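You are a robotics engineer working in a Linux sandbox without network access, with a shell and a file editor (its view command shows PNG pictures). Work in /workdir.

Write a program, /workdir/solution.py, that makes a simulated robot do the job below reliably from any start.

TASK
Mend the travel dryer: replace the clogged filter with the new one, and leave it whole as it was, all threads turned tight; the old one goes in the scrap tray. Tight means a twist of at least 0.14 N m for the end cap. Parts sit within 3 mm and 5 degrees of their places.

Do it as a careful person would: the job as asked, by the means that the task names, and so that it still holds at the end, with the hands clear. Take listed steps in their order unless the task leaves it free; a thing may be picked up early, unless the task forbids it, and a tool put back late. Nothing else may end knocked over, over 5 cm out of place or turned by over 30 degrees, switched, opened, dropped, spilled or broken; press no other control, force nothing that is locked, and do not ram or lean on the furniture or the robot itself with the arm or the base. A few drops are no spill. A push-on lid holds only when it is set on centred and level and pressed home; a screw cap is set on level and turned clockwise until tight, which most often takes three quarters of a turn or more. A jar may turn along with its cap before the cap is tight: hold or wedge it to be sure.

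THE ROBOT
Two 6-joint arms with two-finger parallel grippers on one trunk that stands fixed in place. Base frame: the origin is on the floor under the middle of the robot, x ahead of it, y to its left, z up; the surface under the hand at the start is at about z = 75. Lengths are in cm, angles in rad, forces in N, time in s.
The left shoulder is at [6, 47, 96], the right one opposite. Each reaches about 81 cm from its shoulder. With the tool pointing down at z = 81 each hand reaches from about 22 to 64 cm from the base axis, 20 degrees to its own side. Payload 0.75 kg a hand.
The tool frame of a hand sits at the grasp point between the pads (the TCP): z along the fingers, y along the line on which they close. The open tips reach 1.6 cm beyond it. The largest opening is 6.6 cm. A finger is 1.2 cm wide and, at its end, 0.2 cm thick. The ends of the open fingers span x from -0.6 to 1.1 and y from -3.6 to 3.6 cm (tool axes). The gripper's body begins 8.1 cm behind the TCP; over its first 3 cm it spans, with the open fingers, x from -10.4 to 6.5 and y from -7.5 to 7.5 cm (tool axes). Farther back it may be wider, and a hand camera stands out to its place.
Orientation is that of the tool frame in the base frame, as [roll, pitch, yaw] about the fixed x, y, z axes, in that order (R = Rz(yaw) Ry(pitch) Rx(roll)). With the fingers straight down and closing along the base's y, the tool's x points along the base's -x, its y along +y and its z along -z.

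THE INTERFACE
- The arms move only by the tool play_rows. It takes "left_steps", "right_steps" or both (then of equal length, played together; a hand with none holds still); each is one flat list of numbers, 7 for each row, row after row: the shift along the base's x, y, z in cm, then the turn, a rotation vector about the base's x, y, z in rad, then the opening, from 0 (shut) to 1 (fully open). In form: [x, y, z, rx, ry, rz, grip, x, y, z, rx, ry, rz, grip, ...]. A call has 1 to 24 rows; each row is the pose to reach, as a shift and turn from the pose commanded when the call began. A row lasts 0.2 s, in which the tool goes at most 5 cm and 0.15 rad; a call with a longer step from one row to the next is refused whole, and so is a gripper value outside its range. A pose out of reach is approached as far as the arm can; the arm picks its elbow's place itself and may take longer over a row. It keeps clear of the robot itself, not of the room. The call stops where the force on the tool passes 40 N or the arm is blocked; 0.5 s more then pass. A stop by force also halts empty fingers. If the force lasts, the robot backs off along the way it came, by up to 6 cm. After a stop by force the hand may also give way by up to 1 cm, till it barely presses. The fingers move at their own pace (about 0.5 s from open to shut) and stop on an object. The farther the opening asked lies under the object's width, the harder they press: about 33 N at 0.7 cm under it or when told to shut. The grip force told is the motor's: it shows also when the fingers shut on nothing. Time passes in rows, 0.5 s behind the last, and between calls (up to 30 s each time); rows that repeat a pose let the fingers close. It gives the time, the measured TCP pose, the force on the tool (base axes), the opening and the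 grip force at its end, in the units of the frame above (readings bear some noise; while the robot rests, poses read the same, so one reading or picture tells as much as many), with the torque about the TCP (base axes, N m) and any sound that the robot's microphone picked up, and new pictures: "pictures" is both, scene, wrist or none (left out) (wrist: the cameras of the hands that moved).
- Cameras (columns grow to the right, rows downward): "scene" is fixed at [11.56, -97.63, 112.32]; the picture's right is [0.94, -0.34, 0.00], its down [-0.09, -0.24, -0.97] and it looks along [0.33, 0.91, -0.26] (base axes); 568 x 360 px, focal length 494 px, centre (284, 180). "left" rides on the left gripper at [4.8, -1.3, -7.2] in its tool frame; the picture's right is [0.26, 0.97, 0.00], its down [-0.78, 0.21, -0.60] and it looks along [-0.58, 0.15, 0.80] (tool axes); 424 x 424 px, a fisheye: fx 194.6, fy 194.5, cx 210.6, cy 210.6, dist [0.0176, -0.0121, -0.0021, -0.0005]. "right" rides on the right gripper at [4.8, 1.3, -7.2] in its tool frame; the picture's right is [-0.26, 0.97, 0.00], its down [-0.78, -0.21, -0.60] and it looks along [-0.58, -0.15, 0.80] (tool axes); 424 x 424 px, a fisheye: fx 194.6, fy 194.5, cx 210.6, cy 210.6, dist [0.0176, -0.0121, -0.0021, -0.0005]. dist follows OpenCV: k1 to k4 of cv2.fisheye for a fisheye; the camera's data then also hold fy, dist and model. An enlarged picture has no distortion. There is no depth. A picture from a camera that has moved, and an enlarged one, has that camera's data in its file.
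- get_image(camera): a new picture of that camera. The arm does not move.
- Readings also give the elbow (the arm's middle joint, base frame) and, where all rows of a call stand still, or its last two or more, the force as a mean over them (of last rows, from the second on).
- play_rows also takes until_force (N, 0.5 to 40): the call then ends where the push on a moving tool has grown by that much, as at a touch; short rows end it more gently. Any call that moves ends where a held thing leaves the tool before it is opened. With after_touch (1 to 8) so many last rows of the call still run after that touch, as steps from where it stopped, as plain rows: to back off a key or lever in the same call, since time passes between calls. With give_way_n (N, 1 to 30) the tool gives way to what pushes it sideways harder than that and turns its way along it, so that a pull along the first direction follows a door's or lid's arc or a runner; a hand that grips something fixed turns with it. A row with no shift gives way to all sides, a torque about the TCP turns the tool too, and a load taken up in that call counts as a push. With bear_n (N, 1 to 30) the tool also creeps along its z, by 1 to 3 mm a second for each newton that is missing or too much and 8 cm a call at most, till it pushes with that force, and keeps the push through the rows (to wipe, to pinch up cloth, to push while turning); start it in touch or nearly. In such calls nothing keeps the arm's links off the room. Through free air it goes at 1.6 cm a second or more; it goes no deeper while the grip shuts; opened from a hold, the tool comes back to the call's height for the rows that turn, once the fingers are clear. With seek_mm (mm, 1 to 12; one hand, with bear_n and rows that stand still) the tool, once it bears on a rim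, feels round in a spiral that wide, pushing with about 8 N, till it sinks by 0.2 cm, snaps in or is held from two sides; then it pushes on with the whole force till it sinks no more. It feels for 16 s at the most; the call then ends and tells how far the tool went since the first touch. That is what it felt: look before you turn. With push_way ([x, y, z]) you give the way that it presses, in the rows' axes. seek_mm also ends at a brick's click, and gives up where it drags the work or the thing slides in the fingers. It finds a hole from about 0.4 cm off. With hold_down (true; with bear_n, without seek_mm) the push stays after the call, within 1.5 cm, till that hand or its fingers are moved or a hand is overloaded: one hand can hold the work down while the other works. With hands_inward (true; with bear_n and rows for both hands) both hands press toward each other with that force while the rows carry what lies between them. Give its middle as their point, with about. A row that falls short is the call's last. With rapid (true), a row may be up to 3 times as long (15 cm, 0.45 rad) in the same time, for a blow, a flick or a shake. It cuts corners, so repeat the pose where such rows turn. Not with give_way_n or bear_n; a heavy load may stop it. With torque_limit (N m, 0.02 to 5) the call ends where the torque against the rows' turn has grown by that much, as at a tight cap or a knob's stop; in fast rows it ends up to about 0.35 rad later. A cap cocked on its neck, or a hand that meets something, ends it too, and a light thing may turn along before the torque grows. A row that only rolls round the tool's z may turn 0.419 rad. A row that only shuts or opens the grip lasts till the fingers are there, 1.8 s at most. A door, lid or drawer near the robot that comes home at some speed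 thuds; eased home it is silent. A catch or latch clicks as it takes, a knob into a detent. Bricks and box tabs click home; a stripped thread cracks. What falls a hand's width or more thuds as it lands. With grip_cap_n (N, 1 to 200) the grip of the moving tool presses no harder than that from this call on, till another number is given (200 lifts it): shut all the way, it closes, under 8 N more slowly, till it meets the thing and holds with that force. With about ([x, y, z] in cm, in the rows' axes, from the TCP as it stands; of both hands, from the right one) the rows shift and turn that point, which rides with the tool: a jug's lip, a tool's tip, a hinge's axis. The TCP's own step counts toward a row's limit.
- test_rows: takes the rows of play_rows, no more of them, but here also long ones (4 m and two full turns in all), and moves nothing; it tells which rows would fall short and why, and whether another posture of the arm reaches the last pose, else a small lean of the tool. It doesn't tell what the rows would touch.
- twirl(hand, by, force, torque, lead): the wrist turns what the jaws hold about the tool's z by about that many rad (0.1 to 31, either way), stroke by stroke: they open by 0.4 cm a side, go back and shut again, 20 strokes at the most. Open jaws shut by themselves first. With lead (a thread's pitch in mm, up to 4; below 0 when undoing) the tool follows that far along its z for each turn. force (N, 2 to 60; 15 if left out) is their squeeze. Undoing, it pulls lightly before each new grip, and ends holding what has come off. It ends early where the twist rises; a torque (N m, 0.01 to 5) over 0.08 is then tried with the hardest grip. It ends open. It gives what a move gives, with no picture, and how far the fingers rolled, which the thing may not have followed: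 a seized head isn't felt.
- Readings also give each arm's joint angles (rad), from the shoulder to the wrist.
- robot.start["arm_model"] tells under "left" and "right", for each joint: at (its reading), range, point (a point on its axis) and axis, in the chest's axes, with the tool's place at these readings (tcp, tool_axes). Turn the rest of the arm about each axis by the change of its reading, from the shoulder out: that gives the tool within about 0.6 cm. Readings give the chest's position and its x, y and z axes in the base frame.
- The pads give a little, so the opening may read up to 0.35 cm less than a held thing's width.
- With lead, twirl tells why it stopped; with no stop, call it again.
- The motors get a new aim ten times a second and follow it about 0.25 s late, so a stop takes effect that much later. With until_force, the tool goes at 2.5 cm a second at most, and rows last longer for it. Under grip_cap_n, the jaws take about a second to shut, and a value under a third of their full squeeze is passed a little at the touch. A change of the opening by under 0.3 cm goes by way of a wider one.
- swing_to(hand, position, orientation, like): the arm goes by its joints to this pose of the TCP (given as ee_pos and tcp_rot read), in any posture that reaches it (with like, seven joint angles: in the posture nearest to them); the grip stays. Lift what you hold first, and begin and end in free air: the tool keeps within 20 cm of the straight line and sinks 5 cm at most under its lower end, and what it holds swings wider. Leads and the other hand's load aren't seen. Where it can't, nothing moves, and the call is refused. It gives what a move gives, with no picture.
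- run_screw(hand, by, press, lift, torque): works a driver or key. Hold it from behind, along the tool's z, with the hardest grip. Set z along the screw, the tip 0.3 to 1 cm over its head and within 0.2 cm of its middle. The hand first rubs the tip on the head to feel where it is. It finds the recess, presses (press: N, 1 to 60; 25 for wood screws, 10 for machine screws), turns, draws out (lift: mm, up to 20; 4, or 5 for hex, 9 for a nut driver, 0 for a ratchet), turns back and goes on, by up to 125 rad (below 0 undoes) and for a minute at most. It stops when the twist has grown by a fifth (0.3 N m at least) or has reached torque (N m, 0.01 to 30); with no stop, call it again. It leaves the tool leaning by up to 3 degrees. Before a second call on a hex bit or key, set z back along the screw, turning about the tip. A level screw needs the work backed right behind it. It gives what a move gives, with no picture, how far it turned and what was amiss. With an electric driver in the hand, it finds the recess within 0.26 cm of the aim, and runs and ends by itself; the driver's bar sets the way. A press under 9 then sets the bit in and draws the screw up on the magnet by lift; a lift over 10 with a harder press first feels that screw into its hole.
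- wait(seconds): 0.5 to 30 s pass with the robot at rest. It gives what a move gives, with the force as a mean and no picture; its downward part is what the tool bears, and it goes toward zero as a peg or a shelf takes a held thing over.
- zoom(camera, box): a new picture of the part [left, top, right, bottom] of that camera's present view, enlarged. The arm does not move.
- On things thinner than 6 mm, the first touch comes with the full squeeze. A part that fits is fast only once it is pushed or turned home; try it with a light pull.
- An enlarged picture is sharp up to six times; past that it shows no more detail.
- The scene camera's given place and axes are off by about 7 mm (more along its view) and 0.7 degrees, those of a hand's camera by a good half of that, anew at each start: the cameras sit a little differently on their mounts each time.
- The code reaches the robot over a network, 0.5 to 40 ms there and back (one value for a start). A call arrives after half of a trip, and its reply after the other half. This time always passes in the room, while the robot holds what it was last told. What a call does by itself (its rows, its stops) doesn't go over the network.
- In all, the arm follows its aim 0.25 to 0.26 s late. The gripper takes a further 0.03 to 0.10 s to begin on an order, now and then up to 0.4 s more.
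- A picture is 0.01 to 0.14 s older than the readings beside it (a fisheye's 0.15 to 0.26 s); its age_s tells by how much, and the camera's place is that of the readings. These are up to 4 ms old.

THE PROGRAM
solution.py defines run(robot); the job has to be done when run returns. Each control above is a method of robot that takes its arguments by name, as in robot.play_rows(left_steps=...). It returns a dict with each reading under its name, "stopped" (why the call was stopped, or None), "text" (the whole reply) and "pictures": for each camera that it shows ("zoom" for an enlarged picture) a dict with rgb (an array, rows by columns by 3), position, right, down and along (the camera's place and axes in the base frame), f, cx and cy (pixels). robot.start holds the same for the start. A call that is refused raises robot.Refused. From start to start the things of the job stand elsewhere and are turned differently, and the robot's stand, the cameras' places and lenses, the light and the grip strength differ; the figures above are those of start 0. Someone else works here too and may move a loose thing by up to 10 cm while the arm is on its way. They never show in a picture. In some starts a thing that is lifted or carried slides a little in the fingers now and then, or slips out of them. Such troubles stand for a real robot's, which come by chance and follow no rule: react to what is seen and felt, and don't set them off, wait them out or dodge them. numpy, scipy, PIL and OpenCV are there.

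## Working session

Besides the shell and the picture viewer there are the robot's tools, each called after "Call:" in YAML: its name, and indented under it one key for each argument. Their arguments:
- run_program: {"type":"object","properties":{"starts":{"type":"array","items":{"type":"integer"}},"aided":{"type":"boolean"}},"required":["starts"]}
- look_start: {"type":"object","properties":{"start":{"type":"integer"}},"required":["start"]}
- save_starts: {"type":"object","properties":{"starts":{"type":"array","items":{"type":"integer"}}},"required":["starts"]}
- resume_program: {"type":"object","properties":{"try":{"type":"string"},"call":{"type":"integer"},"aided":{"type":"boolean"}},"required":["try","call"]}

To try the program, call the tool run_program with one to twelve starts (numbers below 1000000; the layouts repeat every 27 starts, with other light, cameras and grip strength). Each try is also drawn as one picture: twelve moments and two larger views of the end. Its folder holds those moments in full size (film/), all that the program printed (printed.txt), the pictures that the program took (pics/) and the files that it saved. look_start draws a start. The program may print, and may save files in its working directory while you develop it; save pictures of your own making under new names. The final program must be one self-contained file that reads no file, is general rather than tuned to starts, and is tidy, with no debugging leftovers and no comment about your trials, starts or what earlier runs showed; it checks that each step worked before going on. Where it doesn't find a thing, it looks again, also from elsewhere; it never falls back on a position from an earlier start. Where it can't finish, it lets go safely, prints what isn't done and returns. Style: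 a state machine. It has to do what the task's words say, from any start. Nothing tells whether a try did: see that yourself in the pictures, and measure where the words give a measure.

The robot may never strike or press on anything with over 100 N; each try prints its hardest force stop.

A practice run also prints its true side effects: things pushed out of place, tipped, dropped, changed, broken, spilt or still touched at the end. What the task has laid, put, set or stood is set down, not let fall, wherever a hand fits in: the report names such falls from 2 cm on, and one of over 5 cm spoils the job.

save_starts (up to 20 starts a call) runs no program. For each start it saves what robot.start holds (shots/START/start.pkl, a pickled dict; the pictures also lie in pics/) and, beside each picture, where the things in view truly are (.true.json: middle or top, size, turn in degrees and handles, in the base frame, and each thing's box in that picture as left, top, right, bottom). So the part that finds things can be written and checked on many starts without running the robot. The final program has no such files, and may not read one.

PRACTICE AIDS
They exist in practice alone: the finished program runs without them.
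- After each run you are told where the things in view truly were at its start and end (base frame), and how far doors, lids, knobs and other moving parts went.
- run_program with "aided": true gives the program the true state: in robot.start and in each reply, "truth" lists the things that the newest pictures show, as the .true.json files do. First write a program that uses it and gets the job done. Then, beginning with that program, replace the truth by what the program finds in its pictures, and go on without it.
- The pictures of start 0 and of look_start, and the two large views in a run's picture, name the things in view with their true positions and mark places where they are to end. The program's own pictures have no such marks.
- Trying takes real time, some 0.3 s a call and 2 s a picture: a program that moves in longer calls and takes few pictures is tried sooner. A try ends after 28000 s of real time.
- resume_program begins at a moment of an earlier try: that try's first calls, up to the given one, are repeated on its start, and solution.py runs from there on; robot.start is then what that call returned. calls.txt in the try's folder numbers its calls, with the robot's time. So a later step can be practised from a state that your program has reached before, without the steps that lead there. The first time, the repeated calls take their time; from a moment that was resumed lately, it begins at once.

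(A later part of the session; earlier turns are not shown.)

View /tmp/m.png

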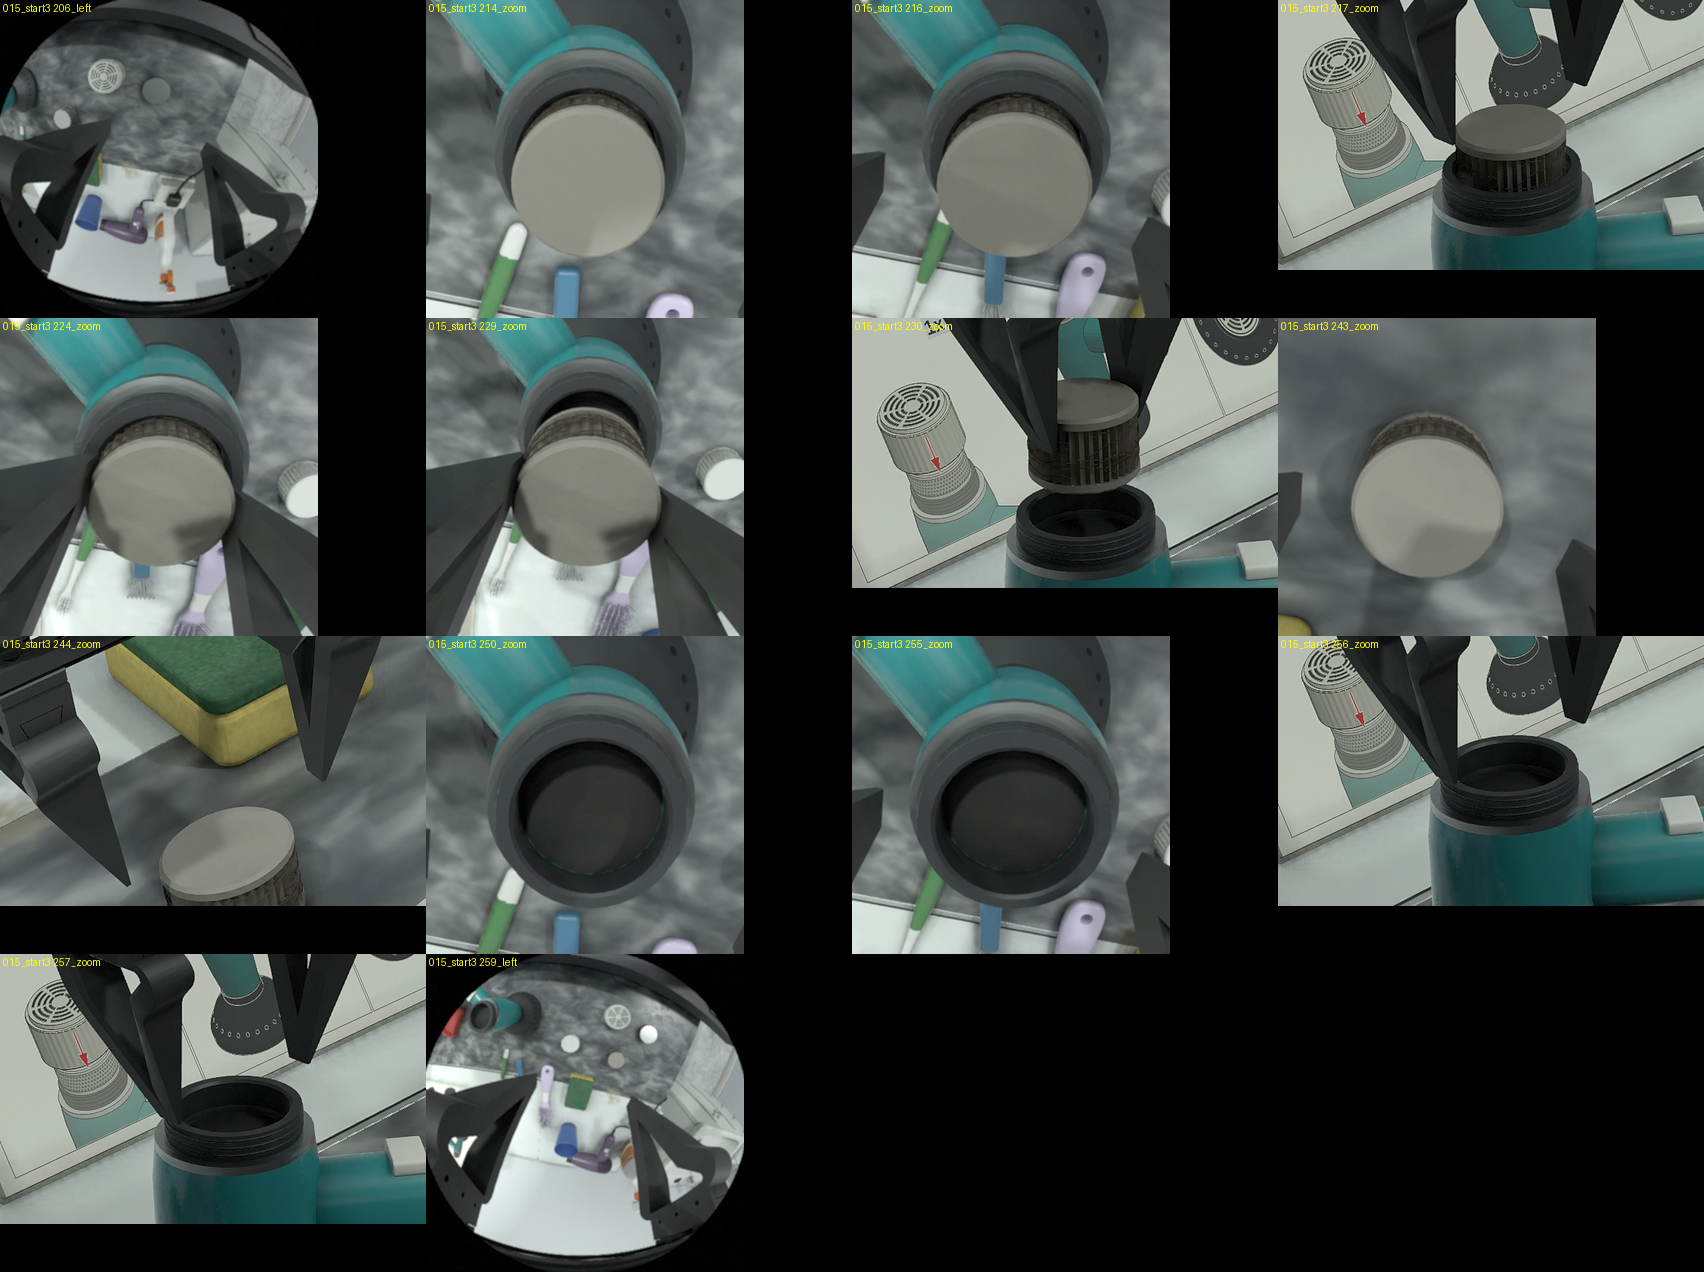

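```bash
cd /workdir; ls; ls src tools runs; cat src/a_geom.py src/b_arm.py
```

```text
__pycache__
pics
runs
shots
solution.py
src
start0
tools
runs:
003_start0
004_start0
005_start0
006_start0
007_start1
007_start2
008_start0
009_start1
010_start3
011_start3
012_start3
013_start3
014_start3
015_start3

src:
a_geom.py
b_arm.py
base0.py
c_vision.py
dbg.py
exp1.py
exp10.py
exp2.py
exp3.py
exp4.py
exp5.py
exp6.py
exp7.py
exp8.py
exp9.py
expc.py

tools:
b.sh
capfit0.py
fitfinger.py
kin.py
mont.py
pics.sh
vis0.py
import math

import cv2
import numpy as np
from scipy.spatial.transform import Rotation

UP = np.array([0.0, 0.0, 1.0])
TOOL_DOWN = np.diag([-1.0, 1.0, -1.0])
FULL_OPENING = 6.62


class Trouble(Exception):
    """A step did not work and cannot be put right."""


def turn(vector):
    return Rotation.from_rotvec(vector).as_matrix()


def turn_vector(matrix):
    return Rotation.from_matrix(matrix).as_rotvec()


def norm(vector):
    return float(np.linalg.norm(vector))


def unit(vectors):
    return vectors / (np.linalg.norm(vectors, axis=-1, keepdims=True) + 1e-12)


def swing(a, b):
    """Rotation vector of the shortest turn from direction a to direction b."""
    across = np.cross(unit(a), unit(b))
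    return unit(across) * math.atan2(norm(across), float(unit(a) @ unit(b)))


def degrees_between(a, b):
    return math.degrees(norm(swing(a, b)))


def heading(angle):
    return np.array([math.cos(angle), math.sin(angle), 0.0])


def pointing_down(yaw):
    return turn(UP * yaw) @ TOOL_DOWN


def wrap(angle):
    return (angle + math.pi) % (2 * math.pi) - math.pi


class Link:
    """The connection to the robot, with its newest readings."""

    def __init__(self, robot):
        self.robot = robot
        self.readings = dict(robot.start)

    def call(self, control, **arguments):
        reply = getattr(self.robot, control)(**arguments)
        self.readings.update(reply)
        return reply


class Arm:
    """One arm. Its moves make up for the play that friction gives each joint."""

    JOINTS = [0, 1, 3, 4, 5, 6]
    PLAY = np.array([3.5, 8.7, 5.2, 0.6, 0.0, 3.7]) * 1e-3

    def __init__(self, link, side):
        self.link, self.side = link, side
        model = link.readings["arm_model"][side]
        chest = np.array(link.readings["chest position"])
        chest_axes = np.array(link.readings["chest axes"]).T
        self.zero = np.array(model["at"])[self.JOINTS]
        self.limits = np.array(model["range"])[self.JOINTS]
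        self.points = chest + np.array(model["point"])[self.JOINTS] @ chest_axes.T
        self.axes = unit(np.array(model["axis"])[self.JOINTS] @ chest_axes.T)
        self.tcp = chest + chest_axes @ model["tcp"]
        self.tool_axes = turn(turn_vector(chest_axes @ np.array(model["tool_axes"]).T))
        self.slack = np.zeros(6)
        self.grip = 1.0

    def reading(self, name):
        return np.array(self.link.readings[f"{self.side}_{name}"], float)

    @property
    def position(self):
        return self.reading("ee_pos")

    @property
    def rotation(self):
        return Rotation.from_euler("xyz", self.reading("tcp_rot")).as_matrix()

    @property
    def angles(self):
        return self.reading("joint angles")[self.JOINTS]

    @property
    def opening(self):
        return float(self.reading("gripper_width"))

    def forward(self, angles):
        """Position, rotation and Jacobian of the tool at these joint angles."""
        rotation, shift, axes, points = np.eye(3), np.zeros(3), [], []
        for axis, point, joint in zip(self.axes, self.points, turn(self.axes * (angles - self.zero)[:, None])):
            axes.append(rotation @ axis)
            points.append(rotation @ point + shift)
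            shift = shift + rotation @ (point - joint @ point)
            rotation = rotation @ joint
        position = rotation @ self.tcp + shift
        jacobian = np.vstack([np.cross(axes, position - points).T, np.transpose(axes)])
        return position, rotation @ self.tool_axes, jacobian

    def inverse(self, position, rotation, angles, rounds=4):
        weight = np.array([0.03, 0.03, 0.03, 1, 1, 1])
        for _ in range(rounds):
            here, turned, jacobian = self.forward(angles)
            error = np.r_[position - here, turn_vector(rotation @ turned.T)] * weight
            jacobian = jacobian * weight[:, None]
            step = np.linalg.solve(jacobian.T @ jacobian + 1e-4 * np.eye(6), jacobian.T @ error)
            angles = angles + step / max(1.0, abs(step).max() / 0.4)
        return angles

    def play(self, rows, **options):
        flat = [float(value) for row in rows for value in (*row, self.grip)]
        return self.link.call("play_rows", **{self.side + "_steps": flat}, **options)

    def glide(self, position, rotation, pace=3.0, **options):
        """One straight move; it ends with each joint in the middle of its play."""
        start, turned = self.position, self.rotation
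        shift, spin = position - start, turn_vector(rotation @ turned.T)
        count = min(20, max(1, math.ceil(norm(shift) / pace), math.ceil(norm(spin) / 0.1)))
        share = min(1.0, 3.8 * count / (norm(shift) + 1e-9), 0.11 * count / (norm(spin) + 1e-9))
        first = angles = self.inverse(start, turned, self.angles)
        slack, taken_up = self.slack, self.forward(angles)[2] @ self.slack

        def row(part, lead):
            lead = lead - taken_up
            return [*(shift * part + lead[:3]), *turn_vector(turn(lead[3:]) @ turn(spin * part))]

        rows = []
        for part in np.arange(1, count + 1) * share / count:
            ahead = self.inverse(start + shift * part, turn(spin * part) @ turned, angles, 3)
            slack = np.clip(slack + (ahead - angles) * self.PLAY / 1e-3, -self.PLAY, self.PLAY)
            angles, jacobian = ahead, self.forward(ahead)[2]
            rows.append(row(part, jacobian @ slack))
        reply = self.play(rows + [rows[-1]] * 3 + [row(share, np.zeros(6))], **options)
        missed = angles - self.inverse(self.position, self.rotation, angles)
        self.slack = np.zeros(6)
        self.debug = (angles - first, missed)
        return reply

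    def off(self, position, rotation):
        """How far the tool is from a pose, in cm; a degree counts as a millimetre."""
        return max(norm(position - self.position), 0.1 * math.degrees(norm(turn_vector(rotation @ self.rotation.T))))

    def move(self, position, rotation=None, within=0.5, pace=3.0, tries=4):
        """Moves straight to a pose through free air; tells whether it got there."""
        position = np.array(position, float)
        rotation = self.rotation if rotation is None else rotation
        for _ in range(tries):
            if self.off(position, rotation) < within:
                break
            if self.glide(position, rotation, pace)["stopped"]:
                break
        return self.off(position, rotation) < max(within, 0.5)

    def set_opening(self, opening, **options):
        self.grip = float(np.clip(opening / FULL_OPENING, 0, 1))
        return self.play([[0] * 6] * 3, **options)
```

```bash
cd /workdir; cat src/c_vision.py; cat src/dbg.py src/expc.py src/exp10.py; cat tools/b.sh tools/pics.sh tools/mont.py
```

```text
class Picture:
    """A picture with its lens and the camera's place and axes in a chosen frame."""

    def __init__(self, data, place=None, axes=None):
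        self.data = data
        self.place = np.array(data["position"]) if place is None else place
        self.axes = np.column_stack([data["right"], data["down"], data["along"]]) if axes is None else axes
        self.rgb = np.asarray(data["rgb"], np.float32)
        self.grey = cv2.GaussianBlur(self.rgb.mean(2), (0, 0), 0.8)
        self.focal = np.array([data["f"], data.get("fy", data["f"])])
        self.middle = np.array([data["cx"], data["cy"]]) - 0.5
        self.fisheye = data.get("model") == "fisheye"

    def bend(self, angle):
        return angle * np.polyval([*self.data["dist"][::-1], 1.0], angle * angle)

    def project(self, points):
        local = (points - self.place) @ self.axes
        if self.fisheye:
            radial = np.hypot(local[..., 0], local[..., 1]) + 1e-9
            scale = self.bend(np.minimum(np.arctan2(radial, local[..., 2]), 1.5)) / radial
        else:
            scale = 1 / np.maximum(local[..., 2], 1e-3)
        return local[..., :2] * scale[..., None] * self.focal + self.middle

    def rays(self, pixels):
        flat = (np.asarray(pixels, float) - self.middle) / self.focal
        if self.fisheye:
            radial = np.linalg.norm(flat, axis=-1, keepdims=True) + 1e-9
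            table = np.linspace(0, 1.4, 300)
            flat = flat / radial * np.tan(np.interp(radial, self.bend(table), table))
        return unit(np.concatenate([flat, np.ones_like(flat[..., :1])], -1)) @ self.axes.T

    def on_level(self, pixels, height):
        rays = self.rays(pixels)
        return self.place + rays * (height - self.place[2]) / np.minimum(rays[..., 2:], -0.02)

    def shows(self, pixels, margin=3):
        size = np.array(self.grey.shape[::-1])
        inside = ((pixels >= margin) & (pixels < size - 1 - margin)).all(-1)
        if self.fisheye:
            inside &= np.linalg.norm(pixels - self.middle, axis=-1) < size[0] / 2 - margin
        return inside

    def sample(self, pixels, layer=None):
        layer = self.grey if layer is None else layer
        grid = np.ascontiguousarray(pixels, np.float32).reshape(-1, pixels.shape[-2], 2)
        values = cv2.remap(layer, grid, None, cv2.INTER_LINEAR, borderMode=cv2.BORDER_REPLICATE)
        return values.reshape(pixels.shape[:-1] + layer.shape[2:])


class Edges:
    """Points on a thing's edges: their direction, their outer side, and whether that side
    is brighter (+1), darker (-1) or either (0)."""

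    def __init__(self, points, along, outward, sign, group=0):
        self.points, self.along, self.outward = np.broadcast_arrays(points, along, outward)
        self.sign = np.broadcast_to(sign, len(self.points))
        self.group = np.broadcast_to(group, len(self.points))

    def fields(self):
        return self.points, self.along, self.outward, self.sign, self.group

    @staticmethod
    def joined(parts):
        return Edges(*(np.concatenate(field) for field in zip(*(part.fields() for part in parts))))

    def only(self, keep):
        return Edges(*(field[keep] for field in self.fields()))

    def placed(self, position, rotation):
        return Edges(position + self.points @ rotation.T, self.along @ rotation.T,
                     self.outward @ rotation.T, self.sign, self.group)

    def seen_in(self, picture):
        """Their pixels, and there the unit normals that point to the outer side."""
        pixels = picture.project(self.points)
        along = unit(picture.project(self.points + 0.01 * self.along) - pixels)
        normals = np.column_stack([along[:, 1], -along[:, 0]])
        outward = picture.project(self.points + 0.01 * self.outward) - pixels
        return pixels, normals * np.where((normals * outward).sum(1) < 0, -1, 1)[:, None]


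def contrast(outer, inner, sign):
    step = (outer - inner) / (outer + inner + 30.0)
    return np.where(sign == 0, np.abs(step), step * sign)


def best_shift(picture, edges, shifts, spacing):
    """The shift, out of many, that lays the edges best on those in the picture."""
    edges = edges.only(slice(None, None, max(1, len(edges.sign) // 130)))
    pixels, normals = edges.seen_in(picture)
    width = max(1.0, spacing * picture.focal[0] / norm(edges.points.mean(0) - picture.place))
    layer = cv2.GaussianBlur(picture.grey, (0, 0), 0.45 * width)
    scores = []
    for batch in np.array_split(shifts, 1 + len(shifts) // 2000):
        moved = picture.project(edges.points + batch[:, None])
        steps = contrast(picture.sample(moved + 0.8 * width * normals, layer),
                         picture.sample(moved - 0.8 * width * normals, layer), edges.sign)
        scores.append((np.tanh(steps / 0.12) * picture.shows(moved)).mean(1))
    return shifts[np.concatenate(scores).argmax()]


def find_steps(picture, pixels, normals, sign, reach):
    """Along each normal: the distance to the clearest edge within reach, and its contrast."""
    span = np.arange(-reach - 1.5, reach + 1.51, 0.5)
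    profile = picture.sample(pixels[:, None] + span[:, None] * normals[:, None])
    slope = profile[:, 4:] - profile[:, :-4]
    slope = np.where(sign[:, None] == 0, np.abs(slope), slope * sign[:, None])
    span, rows = span[2:-2], np.arange(len(pixels))
    peak = (slope[:, 1:-1] >= slope[:, :-2]) & (slope[:, 1:-1] > slope[:, 2:])
    merit = np.where(peak, slope[:, 1:-1] * (1 - 0.5 * (span[1:-1] / reach) ** 2), 0)
    best = merit.argmax(1) + 1
    before, top, after = (slope[rows, best + k] for k in (-1, 0, 1))
    offset = span[best] + 0.25 * np.clip((before - after) / np.minimum(before - 2 * top + after, -1e-6), -2, 2)
    strength = np.where(merit.max(1) > 0, top / (2 * profile[rows, best + 2] + 30.0), 0)
    return offset, strength * picture.shows(pixels)


class Fit:
    """A pose fitted to a picture's edges, with the share of them that agree."""

    def __init__(self, position, rotation, share=0.0, shares=None, spread=None):
        self.position, self.rotation, self.share, self.shares, self.spread = position, rotation, share, shares, spread

    @property
    def axis(self):
        return self.rotation[:, 2]


def fit_edges(picture, edges_at, position, rotation, reach, trust):
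    """Refines a pose. edges_at(position, rotation) gives the edges that are in sight there;
    trust is how far the given pose may be off: three lengths and three angles about its own axes."""
    start, turned = position, rotation
    scale = picture.focal[0] / norm(position - picture.place)
    prior = 1 / np.asarray(trust, float) ** 2
    for shrink in (1, 0.8, 0.6, 0.4, 0.3, 0, 0):
        span = max(2.0, round(reach * scale * shrink))
        edges = edges_at(position, rotation)
        if len(edges.sign) < 12:
            return Fit(position, rotation)
        pixels, normals = edges.seen_in(picture)
        offset, strength = find_steps(picture, pixels, normals, edges.sign, span)
        arms = edges.points - position
        motions = [*turned.T[:, None], *(np.cross(axis, arms) for axis in turned.T)]
        jacobian = np.column_stack([((picture.project(edges.points + 1e-3 * motion) - pixels) * normals).sum(1)
                                    for motion in motions]) / 1e-3
        drift = np.r_[(position - start) @ turned, turn_vector(rotation @ turned.T) @ turned]
        step = np.zeros(6)
        for softness in (0.6, 0.3, 0.2, 0.2):
            miss = offset - jacobian @ step
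            weight = np.clip(strength / 0.06, 0, 1) ** 2 / (1 + (miss / (softness * span)) ** 2) ** 2 / 0.5 ** 2
            hessian = jacobian.T @ (jacobian * weight[:, None]) + np.diag(prior)
            step = np.linalg.solve(hessian, jacobian.T @ (weight * offset) - prior * drift)
        position, rotation = position + turned @ step[:3], turn(turned @ step[3:]) @ rotation
    agree = (np.abs(offset - jacobian @ step) < 0.9) & (strength > 0.015)
    shares = {int(group): float(agree[edges.group == group].mean()) for group in np.unique(edges.group)}
    return Fit(position, rotation, float(agree.mean()), shares, np.sqrt(np.diag(np.linalg.inv(hessian))))


def shift_grid(picture, position, across, deep, spacing):
    """Shifts that fill a cylinder about the line of sight."""
    sight = turn(swing(UP, position - picture.place))
    ticks = np.arange(-math.ceil(across / spacing), math.ceil(across / spacing) + 1) * spacing
    depths = np.arange(-math.ceil(deep / spacing / 3), math.ceil(deep / spacing / 3) + 1) * spacing * 3
    grid = np.stack(np.meshgrid(ticks, ticks, depths), -1).reshape(-1, 3)
    return grid[np.hypot(grid[:, 0], grid[:, 1]) <= across + spacing / 2] @ sight.T


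def finger_edges(opening):
    """The straight edges of both fingers' outlines, in the tool frame."""
    lines = (([-2.347, 0.576, -4.0], [-0.273, 0.002, 1.779], 16, [0, -1, 0]),
             ([-0.19, 0.002, 1.782], [0.42, 0.005, 1.806], 6, [0, -1, 0]),
             ([0.784, 0.366, 1.4], [1.312, 1.481, -1.2], 14, [0, 1, 1]))
    parts = []
    for side in (1, -1):
        for first, last, count, outward in lines:
            first, last, mirror = np.array(first), np.array(last), np.array([1, side, 1])
            points = first + (last - first) * np.linspace(0.05, 0.95, count)[:, None] + [0, opening / 2, 0]
            parts.append(Edges(points * mirror, unit(last - first) * mirror, outward * mirror, 1, len(parts)))
    return Edges.joined(parts)


def rim(radius, depth, sign, group=0, count=72):
    """A circle about a round part's axis, so far under its top."""
    angles = (np.arange(count) + 0.37) * 2 * math.pi / count
    outward = np.column_stack([np.cos(angles), np.sin(angles), np.zeros(count)])
    return Edges(radius * outward - depth * UP, np.cross(UP, outward), outward, sign, group)


class Eye:
    """A hand's camera. Its pictures are placed in the base frame by the arm's readings."""

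    def __init__(self, link, arm):
        self.link, self.arm = link, arm
        self.lens = Picture(link.robot.start["pictures"][arm.side])
        self.place = (self.lens.place - arm.position) @ arm.rotation
        self.axes = turn(turn_vector(arm.rotation.T @ self.lens.axes))

    def placed(self, data):
        rotation = self.arm.rotation
        return Picture(data, self.arm.position + rotation @ self.place, rotation @ self.axes)

    def look(self):
        return self.placed(self.link.call("get_image", camera=self.arm.side)["pictures"][self.arm.side])

    def look_at(self, points, margin=8):
        """An enlarged picture that holds these points."""
        pixels = self.placed(self.lens.data).project(np.asarray(points))
        low, high = pixels.min(0), pixels.max(0)
        half = min(140, max(36, (high - low).max() / 2 + margin))
        middle = np.clip((low + high) / 2, half, np.array(self.lens.grey.shape[::-1]) - half)
        box = [int(value) for value in (*(middle - half), *(middle + half))]
        return self.placed(self.link.call("zoom", camera=self.arm.side, box=box)["pictures"]["zoom"])

    def calibrate(self):
        """Corrects the camera's place on the hand by where the fingers appear."""
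        position, rotation = self.arm.position, self.arm.rotation
        fingers = finger_edges(self.arm.opening)
        edges = fingers.placed(position, rotation)
        picture = self.look_at(edges.points, 22)
        shift = best_shift(picture, edges, shift_grid(picture, position, 1.0, 1.8, 0.1), 0.1)
        fit = fit_edges(picture, fingers.placed, position + shift, rotation, 0.15, [0.5] * 3 + [0.006] * 3)
        if fit.share < 0.8 or min(fit.shares.values()) < 0.4:
            return False
        self.place = (picture.place - fit.position) @ fit.rotation
        self.axes = fit.rotation.T @ picture.axes
        return True


import pickle
np.set_printoptions(precision=2, suppress=True, linewidth=200)
LOG = []
_call = Link.call
def _logged(self, control, **kw):
    out = _call(self, control, **kw)
    LOG.append((len(LOG) + 1, control, kw, {k: v for k, v in self.readings.items() if k not in ("pictures", "arm_model")}))
    return out
Link.call = _logged
def show(a, tag=""):
    r = a.link.readings
    print(f"{tag:12s} #{len(LOG)} t={r['time']:.0f} {a.side[0]} p={a.position} tilt={np.degrees(turn_vector(a.rotation @ TOOL_DOWN.T)).round(1)} F={a.reading('force')} T={a.reading('torque')} w={a.opening} gf={a.reading('gripper_force')} stop={r['stopped']}")
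def truth(link, name):
    for t in link.readings["truth"]:
        if t["name"] == name and "centre" in t: return t
def save(**kw): pickle.dump(dict(log=LOG, **kw), open("log.pkl", "wb"))
def said(reply):
    print("   >>", " | ".join(l for l in reply["text"].split("\n") if not l.startswith(("left_", "right_", "chest", "time", "left joints", "right joints"))))
CAPE = Edges.joined([rim(r + s * 0.105, 0, s, 0, 60) for r in (0.814, 1.267, 1.72, 2.174) for s in (-1, 1)])
def see_cap(eye, pos, axis=UP, across=1.5):
    Rr = turn(swing(UP, axis))
    pic = eye.look_at(rim(3.2 + across / 2, 0, 0).placed(pos, Rr).points)
    sh = best_shift(pic, CAPE.placed(pos, Rr), shift_grid(pic, pos, across, across, 0.1), 0.1)
    f = fit_edges(pic, CAPE.placed, pos + sh, Rr, 0.15, [1, 1, 1, .1, .1, 1e-4])
    print("cap", f.position, np.degrees(f.axis[:2]), "share %.2f" % f.share, "tool", (f.position - eye.arm.position) @ eye.arm.rotation)
    return f
def scene_zoom(link, P, half=9):
    pic = Picture(link.robot.start["pictures"]["scene"]); uv = pic.project(np.array(P)); h = max(30, half * pic.focal[0] / norm(P - pic.place))
    if pic.shows(uv): link.call("zoom", camera="scene", box=[int(max(0, uv[0] - 1.57 * h)), int(max(0, uv[1] - h)), int(min(568, uv[0] + 1.57 * h)), int(min(360, uv[1] + h))])
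def hold_pose(cap, yaw, beta=1.15, r=11.3, z=86.0):
    u = heading(yaw); zt = -u * math.sin(beta) - UP * math.cos(beta); xt = u * math.cos(beta) - UP * math.sin(beta)
    return np.array([cap[0], cap[1], z]) + r * u, np.column_stack([xt, np.cross(zt, xt), zt])
def setup(robot):
    link = Link(robot); L, R = Arm(link, "left"), Arm(link, "right"); EL, ER = Eye(link, L), Eye(link, R)
    t = truth(link, "end cap"); cap = np.array(t["centre"]) + [0, 0, 1.7]; yaw = math.radians(truth(link, "cordless travel dryer")["yaw"])
    R.move([32, -25, 110], TOOL_DOWN, 1.5)
    L.move([32, 18, 110], turn([0, -0.7, 0]) @ TOOL_DOWN, 1.5)
    print(EL.calibrate(), repr(EL.place))
    P, Q = hold_pose(cap, yaw, z=87.7)
    pre = P - 8 * Q[:, 2]
    out = link.call("swing_to", hand="right", position=list(pre + 4 * UP), orientation=list(Rotation.from_matrix(Q).as_euler("xyz")))
    R.move(P - 4 * Q[:, 2], Q, 0.3); R.move(P, Q, 0.15)
    R.set_opening(0); show(R, "shut")
    return link, L, R, EL, ER, cap
def roll_to(L, j6):
    d = j6 - L.angles[5]; n = math.ceil(abs(d) / 0.4); z = -L.rotation[:, 2]
    L.play([[0, 0, 0, *(z * d * (i + 1) / n)] for i in range(n)])
def grab_cap(L, EL, cap, depth=0.6):
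    f = see_cap(EL, cap)
    for h in (2.4,):
        Q = turn(swing(-L.rotation[:, 2], f.axis)) @ L.rotation
        L.move(f.position + h * f.axis, Q, 0.1, tries=6); f = see_cap(EL, f.position, f.axis, 0.5)
    for h in (1.0, -depth):
        L.move(f.position + h * f.axis, Q, 0.1, pace=0.5, tries=3)
    f = see_cap(EL, f.position, f.axis, 0.5)
    L.set_opening(0); show(L, "shut")
    return f
def tr(link, name):
    t = truth(link, name)
    return (t["centre"], t["yaw"], t["tilt"]) if t else None
def resume(robot, start, place, axes):
    s0 = pickle.load(open(f"/workdir/shots/{start}/start.pkl", "rb"))
    print("resume keys", [k for k in robot.start if not k.startswith(("left", "right"))], list(robot.start.get("pictures", {})))
    now = dict(robot.start); robot.start = s0
    link = Link(robot); L, R = Arm(link, "left"), Arm(link, "right"); EL, ER = Eye(link, L), Eye(link, R)
    link.readings.update(now); EL.place = np.array(place); EL.axes = turn(np.array(axes) / 1000)
    for a in (L, R): a.grip = 0.0 if a.reading("gripper_force") > 5 else a.opening / FULL_OPENING
    L.grip = min(L.grip, 1.0); R.grip = min(R.grip, 1.0)
    return link, L, R, EL, ER
def views(link, L, EL, P, hs=(6, 2.5), tilt=[0.023, 0.004]):
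    Q = turn(swing(UP, np.array([*tilt, 1]))) @ TOOL_DOWN
    for h in hs:
        L.move(P + h * UP, Q, 0.15); EL.look_at(np.vstack([rim(3.3, 0, 0).points + P, rim(3.3, 2.5, 0).points + P]))
    scene_zoom(link, P - 1 * UP, 5)
    return Q
def put(link, L, EL, xy, z):
    L.move([L.position[0], L.position[1], 101], None); L.move([*xy, 101], TOOL_DOWN); L.move([*xy, z + 1.2], TOOL_DOWN, 0.3); show(L, "over")
    out = L.play([[0, 0, -0.25 * (i + 1), 0, 0, 0] for i in range(9)], until_force=6); show(L, "touch")
    L.set_opening(9); L.move(L.position + 4 * UP, None, 0.3, pace=1)
def run(robot):
    link, L, R, EL, ER = resume(robot, 3, [4.72, -1.3, -6.8], [-546.31, -418.63, 1264.23])
    P = np.array([31.85, 0.55, 93.7 - 0.25]); box = lambda: np.vstack([rim(3.3, 0, 0).points + L.position, rim(3.3, 4, 0).points + L.position])
    L.move([29, 33, 95]); EL.look()
    L.move([29, 33, 101]); P = P - 0.2 * UP; L.move(P + 8 * UP)
    Q = views(link, L, EL, P)
    L.move(P + 0.3 * UP, Q, 0.1, pace=0.5)
    L.set_opening(0); show(L, "shut"); EL.look_at(box())
    L.move(L.position + 2.5 * UP, Q, 0.15, pace=0.5); show(L, "lifted"); EL.look_at(box()); scene_zoom(link, P, 5)
    print([t for t in link.readings["truth"] if t.get("centre", [0, 0, 0])[2] > 87])
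    put(link, L, EL, (38, 27), 78 + 0.3); views(link, L, EL, np.array([38, 27, 78]), (3,)); print(tr(link, "clogged filter"))
    L.move([38, 27, 101]); P = P - 1.6 * UP; L.move(P + 8 * UP)
    Q = views(link, L, EL, P)
    scene_zoom(link, P, 3); L.move([35, 18, 105]); EL.look()
    save()
#!/bin/bash
# build an experiment: b.sh exp_file
cd /workdir; cat src/[a-z]_*.py src/dbg.py "$@" > solution.py; python3 -m py_compile solution.py
#!/bin/bash
# pics.sh 'sed selector' cols [scale] [run]
cd /workdir; r=${4:-$(ls -d runs/* | tail -1)}
tools/mont.py /tmp/m.png ${2:-4} -s ${3:-1} -g 0.75 $(ls $r/pics/*.png | grep -v /000_ | sed -n "$1")
#!/usr/bin/env python3
"""mont.py out.png cols [-s scale] [-g gamma] files..."""
import sys
from PIL import Image, ImageDraw
import numpy as np
a=sys.argv[1:]
out=a.pop(0); cols=int(a.pop(0)); s=1.0; g=1.0
while a and a[0] in('-s','-g'):
    k=a.pop(0); v=float(a.pop(0))
    if k=='-s': s=v
    else: g=v
ims=[Image.open(f).convert('RGB') for f in a]
ims=[m.resize((int(m.width*s),int(m.height*s)),Image.LANCZOS) if s!=1 else m for m in ims]
if g!=1: ims=[Image.fromarray((255*(np.asarray(m)/255.)**g).astype('uint8')) for m in ims]
w=max(m.width for m in ims); h=max(m.height for m in ims)
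rows=(len(ims)+cols-1)//cols
W=Image.new('RGB',(w*cols,h*rows))
d=ImageDraw.Draw(W)
for i,m in enumerate(ims):
    W.paste(m,(w*(i%cols),h*(i//cols)))
    p=a[i].split('/')
    d.text((w*(i%cols)+3,h*(i//cols)+2),(p[-3][:14]+' ' if len(p)>2 else '')+p[-1][:-4],fill=(255,255,0))
W.save(out)
```

```bash
cd /workdir; cat tools/vis0.py; tools/mont.py /tmp/m.png 4 -s 1 shots/{0,1,2,3,4,5}/pics/*left.png shots/{0,1,2,3,4,5}/pics/*right.png; ls shots/0/pics; python3 -c "
import json
for f in ['left','right','scene']:
    import glob
    p=glob.glob('shots/0/pics/*'+f+'.true.json')[0]
    print(open(p).read()[:1800]); break
"
```

```text
import numpy as np, cv2, json, pickle, glob
from scipy.spatial.transform import Rotation as Rot
np.set_printoptions(precision=3, suppress=True, linewidth=200)
def rv(v): return Rot.from_rotvec(v).as_matrix()
def vr(R): return Rot.from_matrix(R).as_rotvec()
def unit(v): return v/np.linalg.norm(v,axis=-1,keepdims=True)
def loadpic(f):
    d=json.load(open(f[:-4]+'.json')); d={k:(np.array(v) if isinstance(v,list) else v) for k,v in d.items()}
    d['rgb']=cv2.imread(f)[:,:,::-1].copy(); return d
def pose(r,n): return np.array(r[n+'_ee_pos']),Rot.from_euler('xyz',r[n+'_tcp_rot']).as_matrix()
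def mount(r,n):
    p,R=pose(r,n); c=r['pictures'][n]
    return R.T@(c['position']-p), Rot.from_matrix(R.T@np.c_[c['right'],c['down'],c['along']]).as_matrix()
def proj(pic,X):
    if 'dist' in pic and pic.get('model')=='fisheye':
        r=np.hypot(X[...,0],X[...,1])+1e-9; th=np.arctan2(r,X[...,2]); k=pic['dist']; t2=th*th
        s=th*(1+t2*(k[0]+t2*(k[1]+t2*(k[2]+t2*k[3]))))/r
    else: s=1/X[...,2]
    return np.stack([pic['f']*s*X[...,0]+pic['cx']-.5,pic.get('fy',pic['f'])*s*X[...,1]+pic['cy']-.5],-1)
def gray(pic,s=0.8): return cv2.GaussianBlur(pic['rgb'].astype(np.float32).mean(2),(0,0),s)
def edges(g,uv,n,L,pol=1):
    s=np.arange(-L-.5,L+.51,.5); P=(uv[:,None]+s[None,:,None]*n[:,None]).astype(np.float32)
    pr=cv2.remap(g,P[...,0],P[...,1],cv2.INTER_LINEAR,borderMode=cv2.BORDER_REPLICATE)
    d=(pr[:,2:]-pr[:,:-2]); d=np.abs(d) if pol==0 else d*pol
    i=np.clip(d.argmax(1),1,d.shape[1]-2); k=np.arange(len(d)); a,b,c=d[k,i-1],d[k,i],d[k,i+1]
    off=s[1:-1][i]+.25*np.clip((a-c)/(a-2*b+c-1e-6),-2,2)
    return off,b
000_left.json
000_left.png
000_left.true.json
000_right.json
000_right.png
000_right.true.json
000_scene.json
000_scene.png
000_scene.true.json
{"time_s": 0.0, "things": [{"name": "cordless travel dryer", "centre": [28.4, 1.4, 83.4], "size": [19.4, 11.6, 16.8], "yaw": -80.0, "tilt": 0, "foot_top_z": [75.0, 91.8], "box": [75, 83, 197, 148]}, {"name": "new filter", "centre": [37.6, 24.1, 76.5], "size": [4.2, 4.2, 3.0], "yaw": -123.0, "tilt": 0, "foot_top_z": [75.0, 78.0], "box": [230, 161, 249, 181]}, {"name": "end cap", "centre": [27.7, 5.2, 92.5], "size": [5.9, 5.9, 3.4], "yaw": -80.0, "tilt": 0, "foot_top_z": [90.8, 94.2], "box": [122, 101, 174, 151]}, {"name": "scrap tray", "top": [39.0, -20.8, 75.4], "size": [11.6, 8.6], "yaw": -61.0}, {"name": "scrap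 tray", "centre": [39.0, -20.8, 76.4], "size": [13.0, 10.0, 2.8], "yaw": -61.0, "tilt": 0, "foot_top_z": [75.0, 77.8], "box": [38, 112, 98, 173]}, {"name": "old toothbrush", "centre": [51.0, -3.5, 75.8], "size": [19.0, 1.5, 1.7], "yaw": -10.0, "tilt": 0, "foot_top_z": [75.0, 76.7], "handles": [[47.3, -2.9, 75.4]], "box": [126, 162, 133, 171]}, {"name": "brush-cleaning rake", "centre": [50.1, 3.0, 75.7], "size": [12.2, 3.8, 1.4], "yaw": 10.0, "tilt": 0, "foot_top_z": [75.0, 76.4], "box": [143, 173, 154, 212]}, {"name": "sponge", "centre": [50.0, 20.0, 76.6], "corners": [[54.5, 17.0, 77.9], [54.5, 23.0, 75.3], [45.5, 23.0, 75.3], [45.5, 17.0, 75.3]], "top_z": 78.2, "box": [194, 190, 226, 227]}]}
```

View /tmp/m.png

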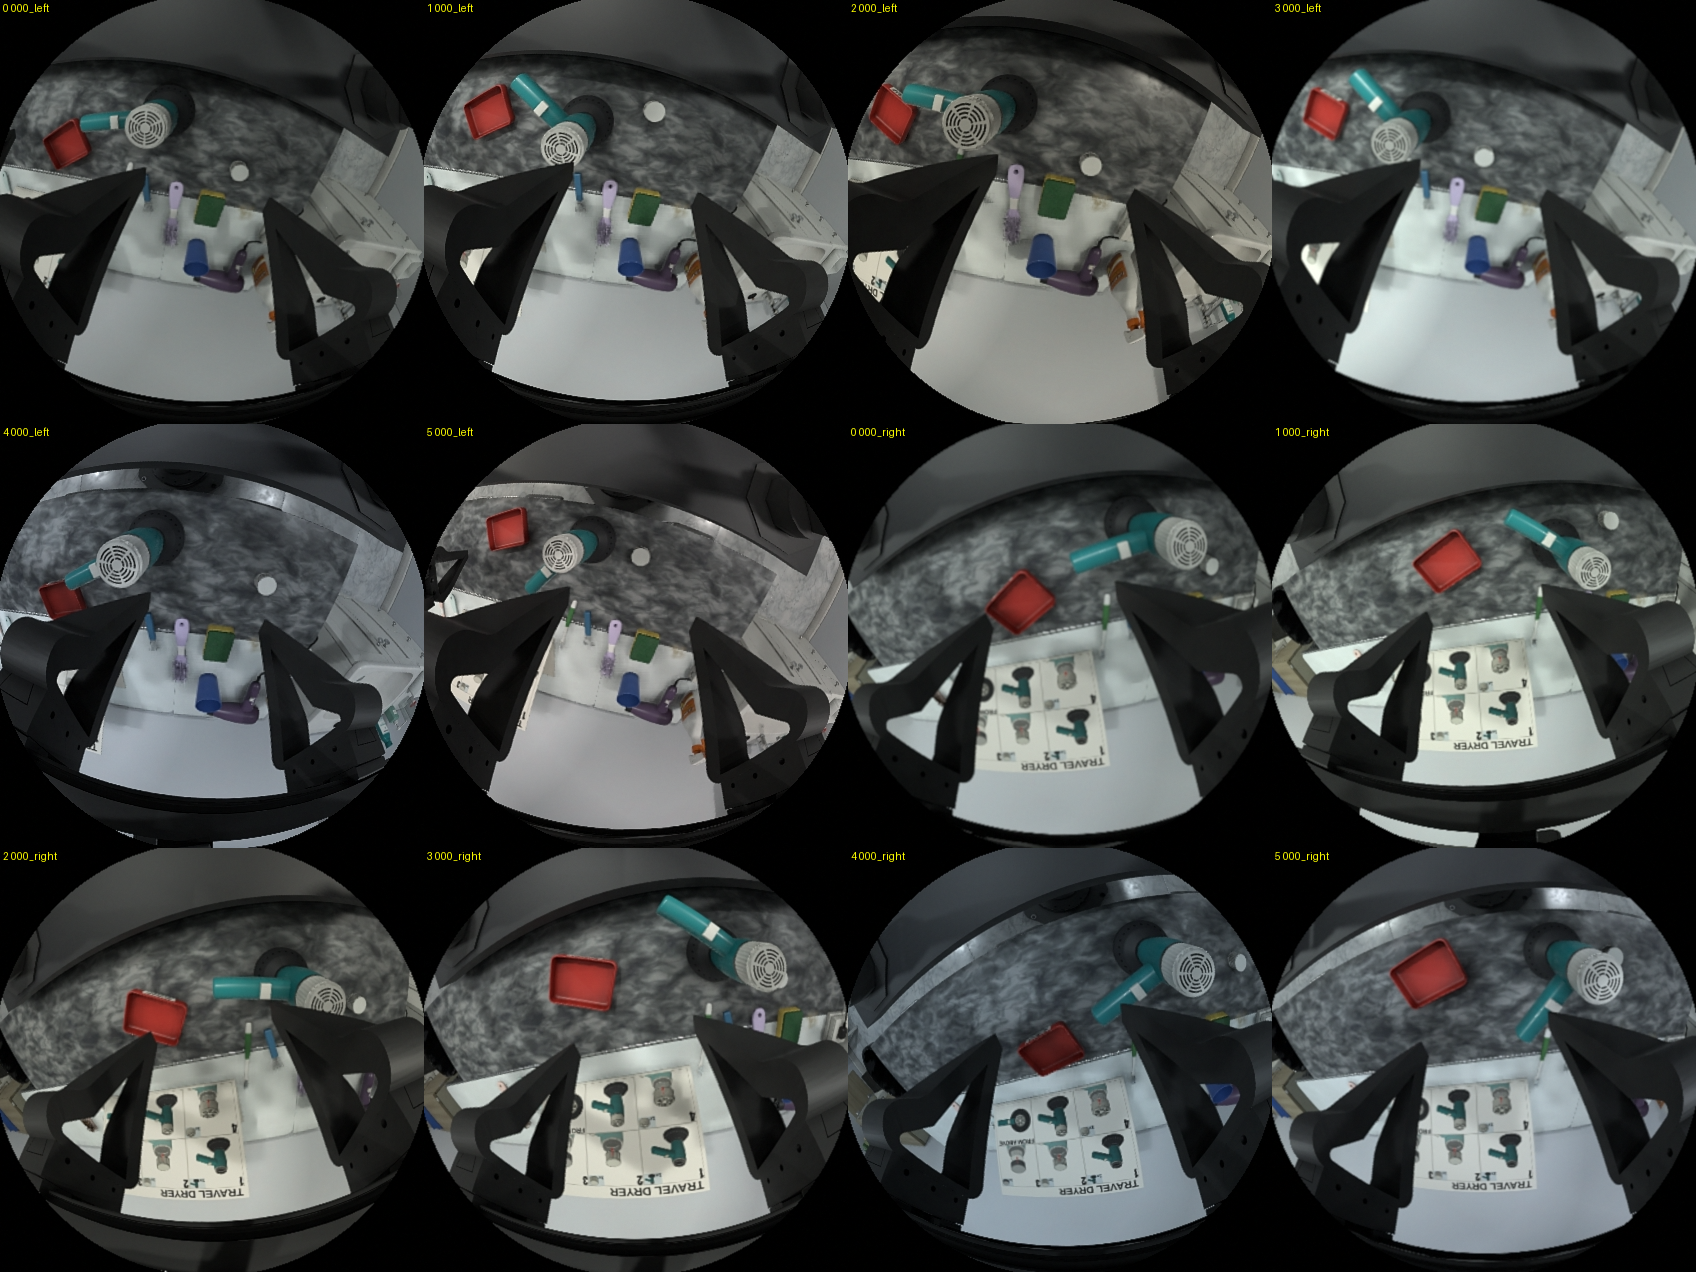

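```bash
cd /workdir; ls runs/014_start3/pics runs/015_start3/pics | grep png | tr '\n' ' '; p=runs/014_start3/pics; q=runs/015_start3/pics; tools/mont.py /tmp/m.png 4 -s 1 -g 0.75 $p/175*png $p/180*png $p/188*png $p/191*png $p/202*png $p/169*png $q/214*png $q/216*png $q/224*png $q/243*png $q/250*png $q/255*png; python3 -c "
from PIL import Image; print(Image.open('/tmp/m.png').size)"
```

```text
155_left.png 169_zoom.png 175_zoom.png 180_zoom.png 181_zoom.png 188_zoom.png 189_zoom.png 191_zoom.png 192_zoom.png 202_zoom.png 204_zoom.png 206_left.png 214_zoom.png 216_zoom.png 217_zoom.png 224_zoom.png 229_zoom.png 230_zoom.png 243_zoom.png 244_zoom.png 250_zoom.png 255_zoom.png 256_zoom.png 257_zoom.png 259_left.png (1696, 1272)
```

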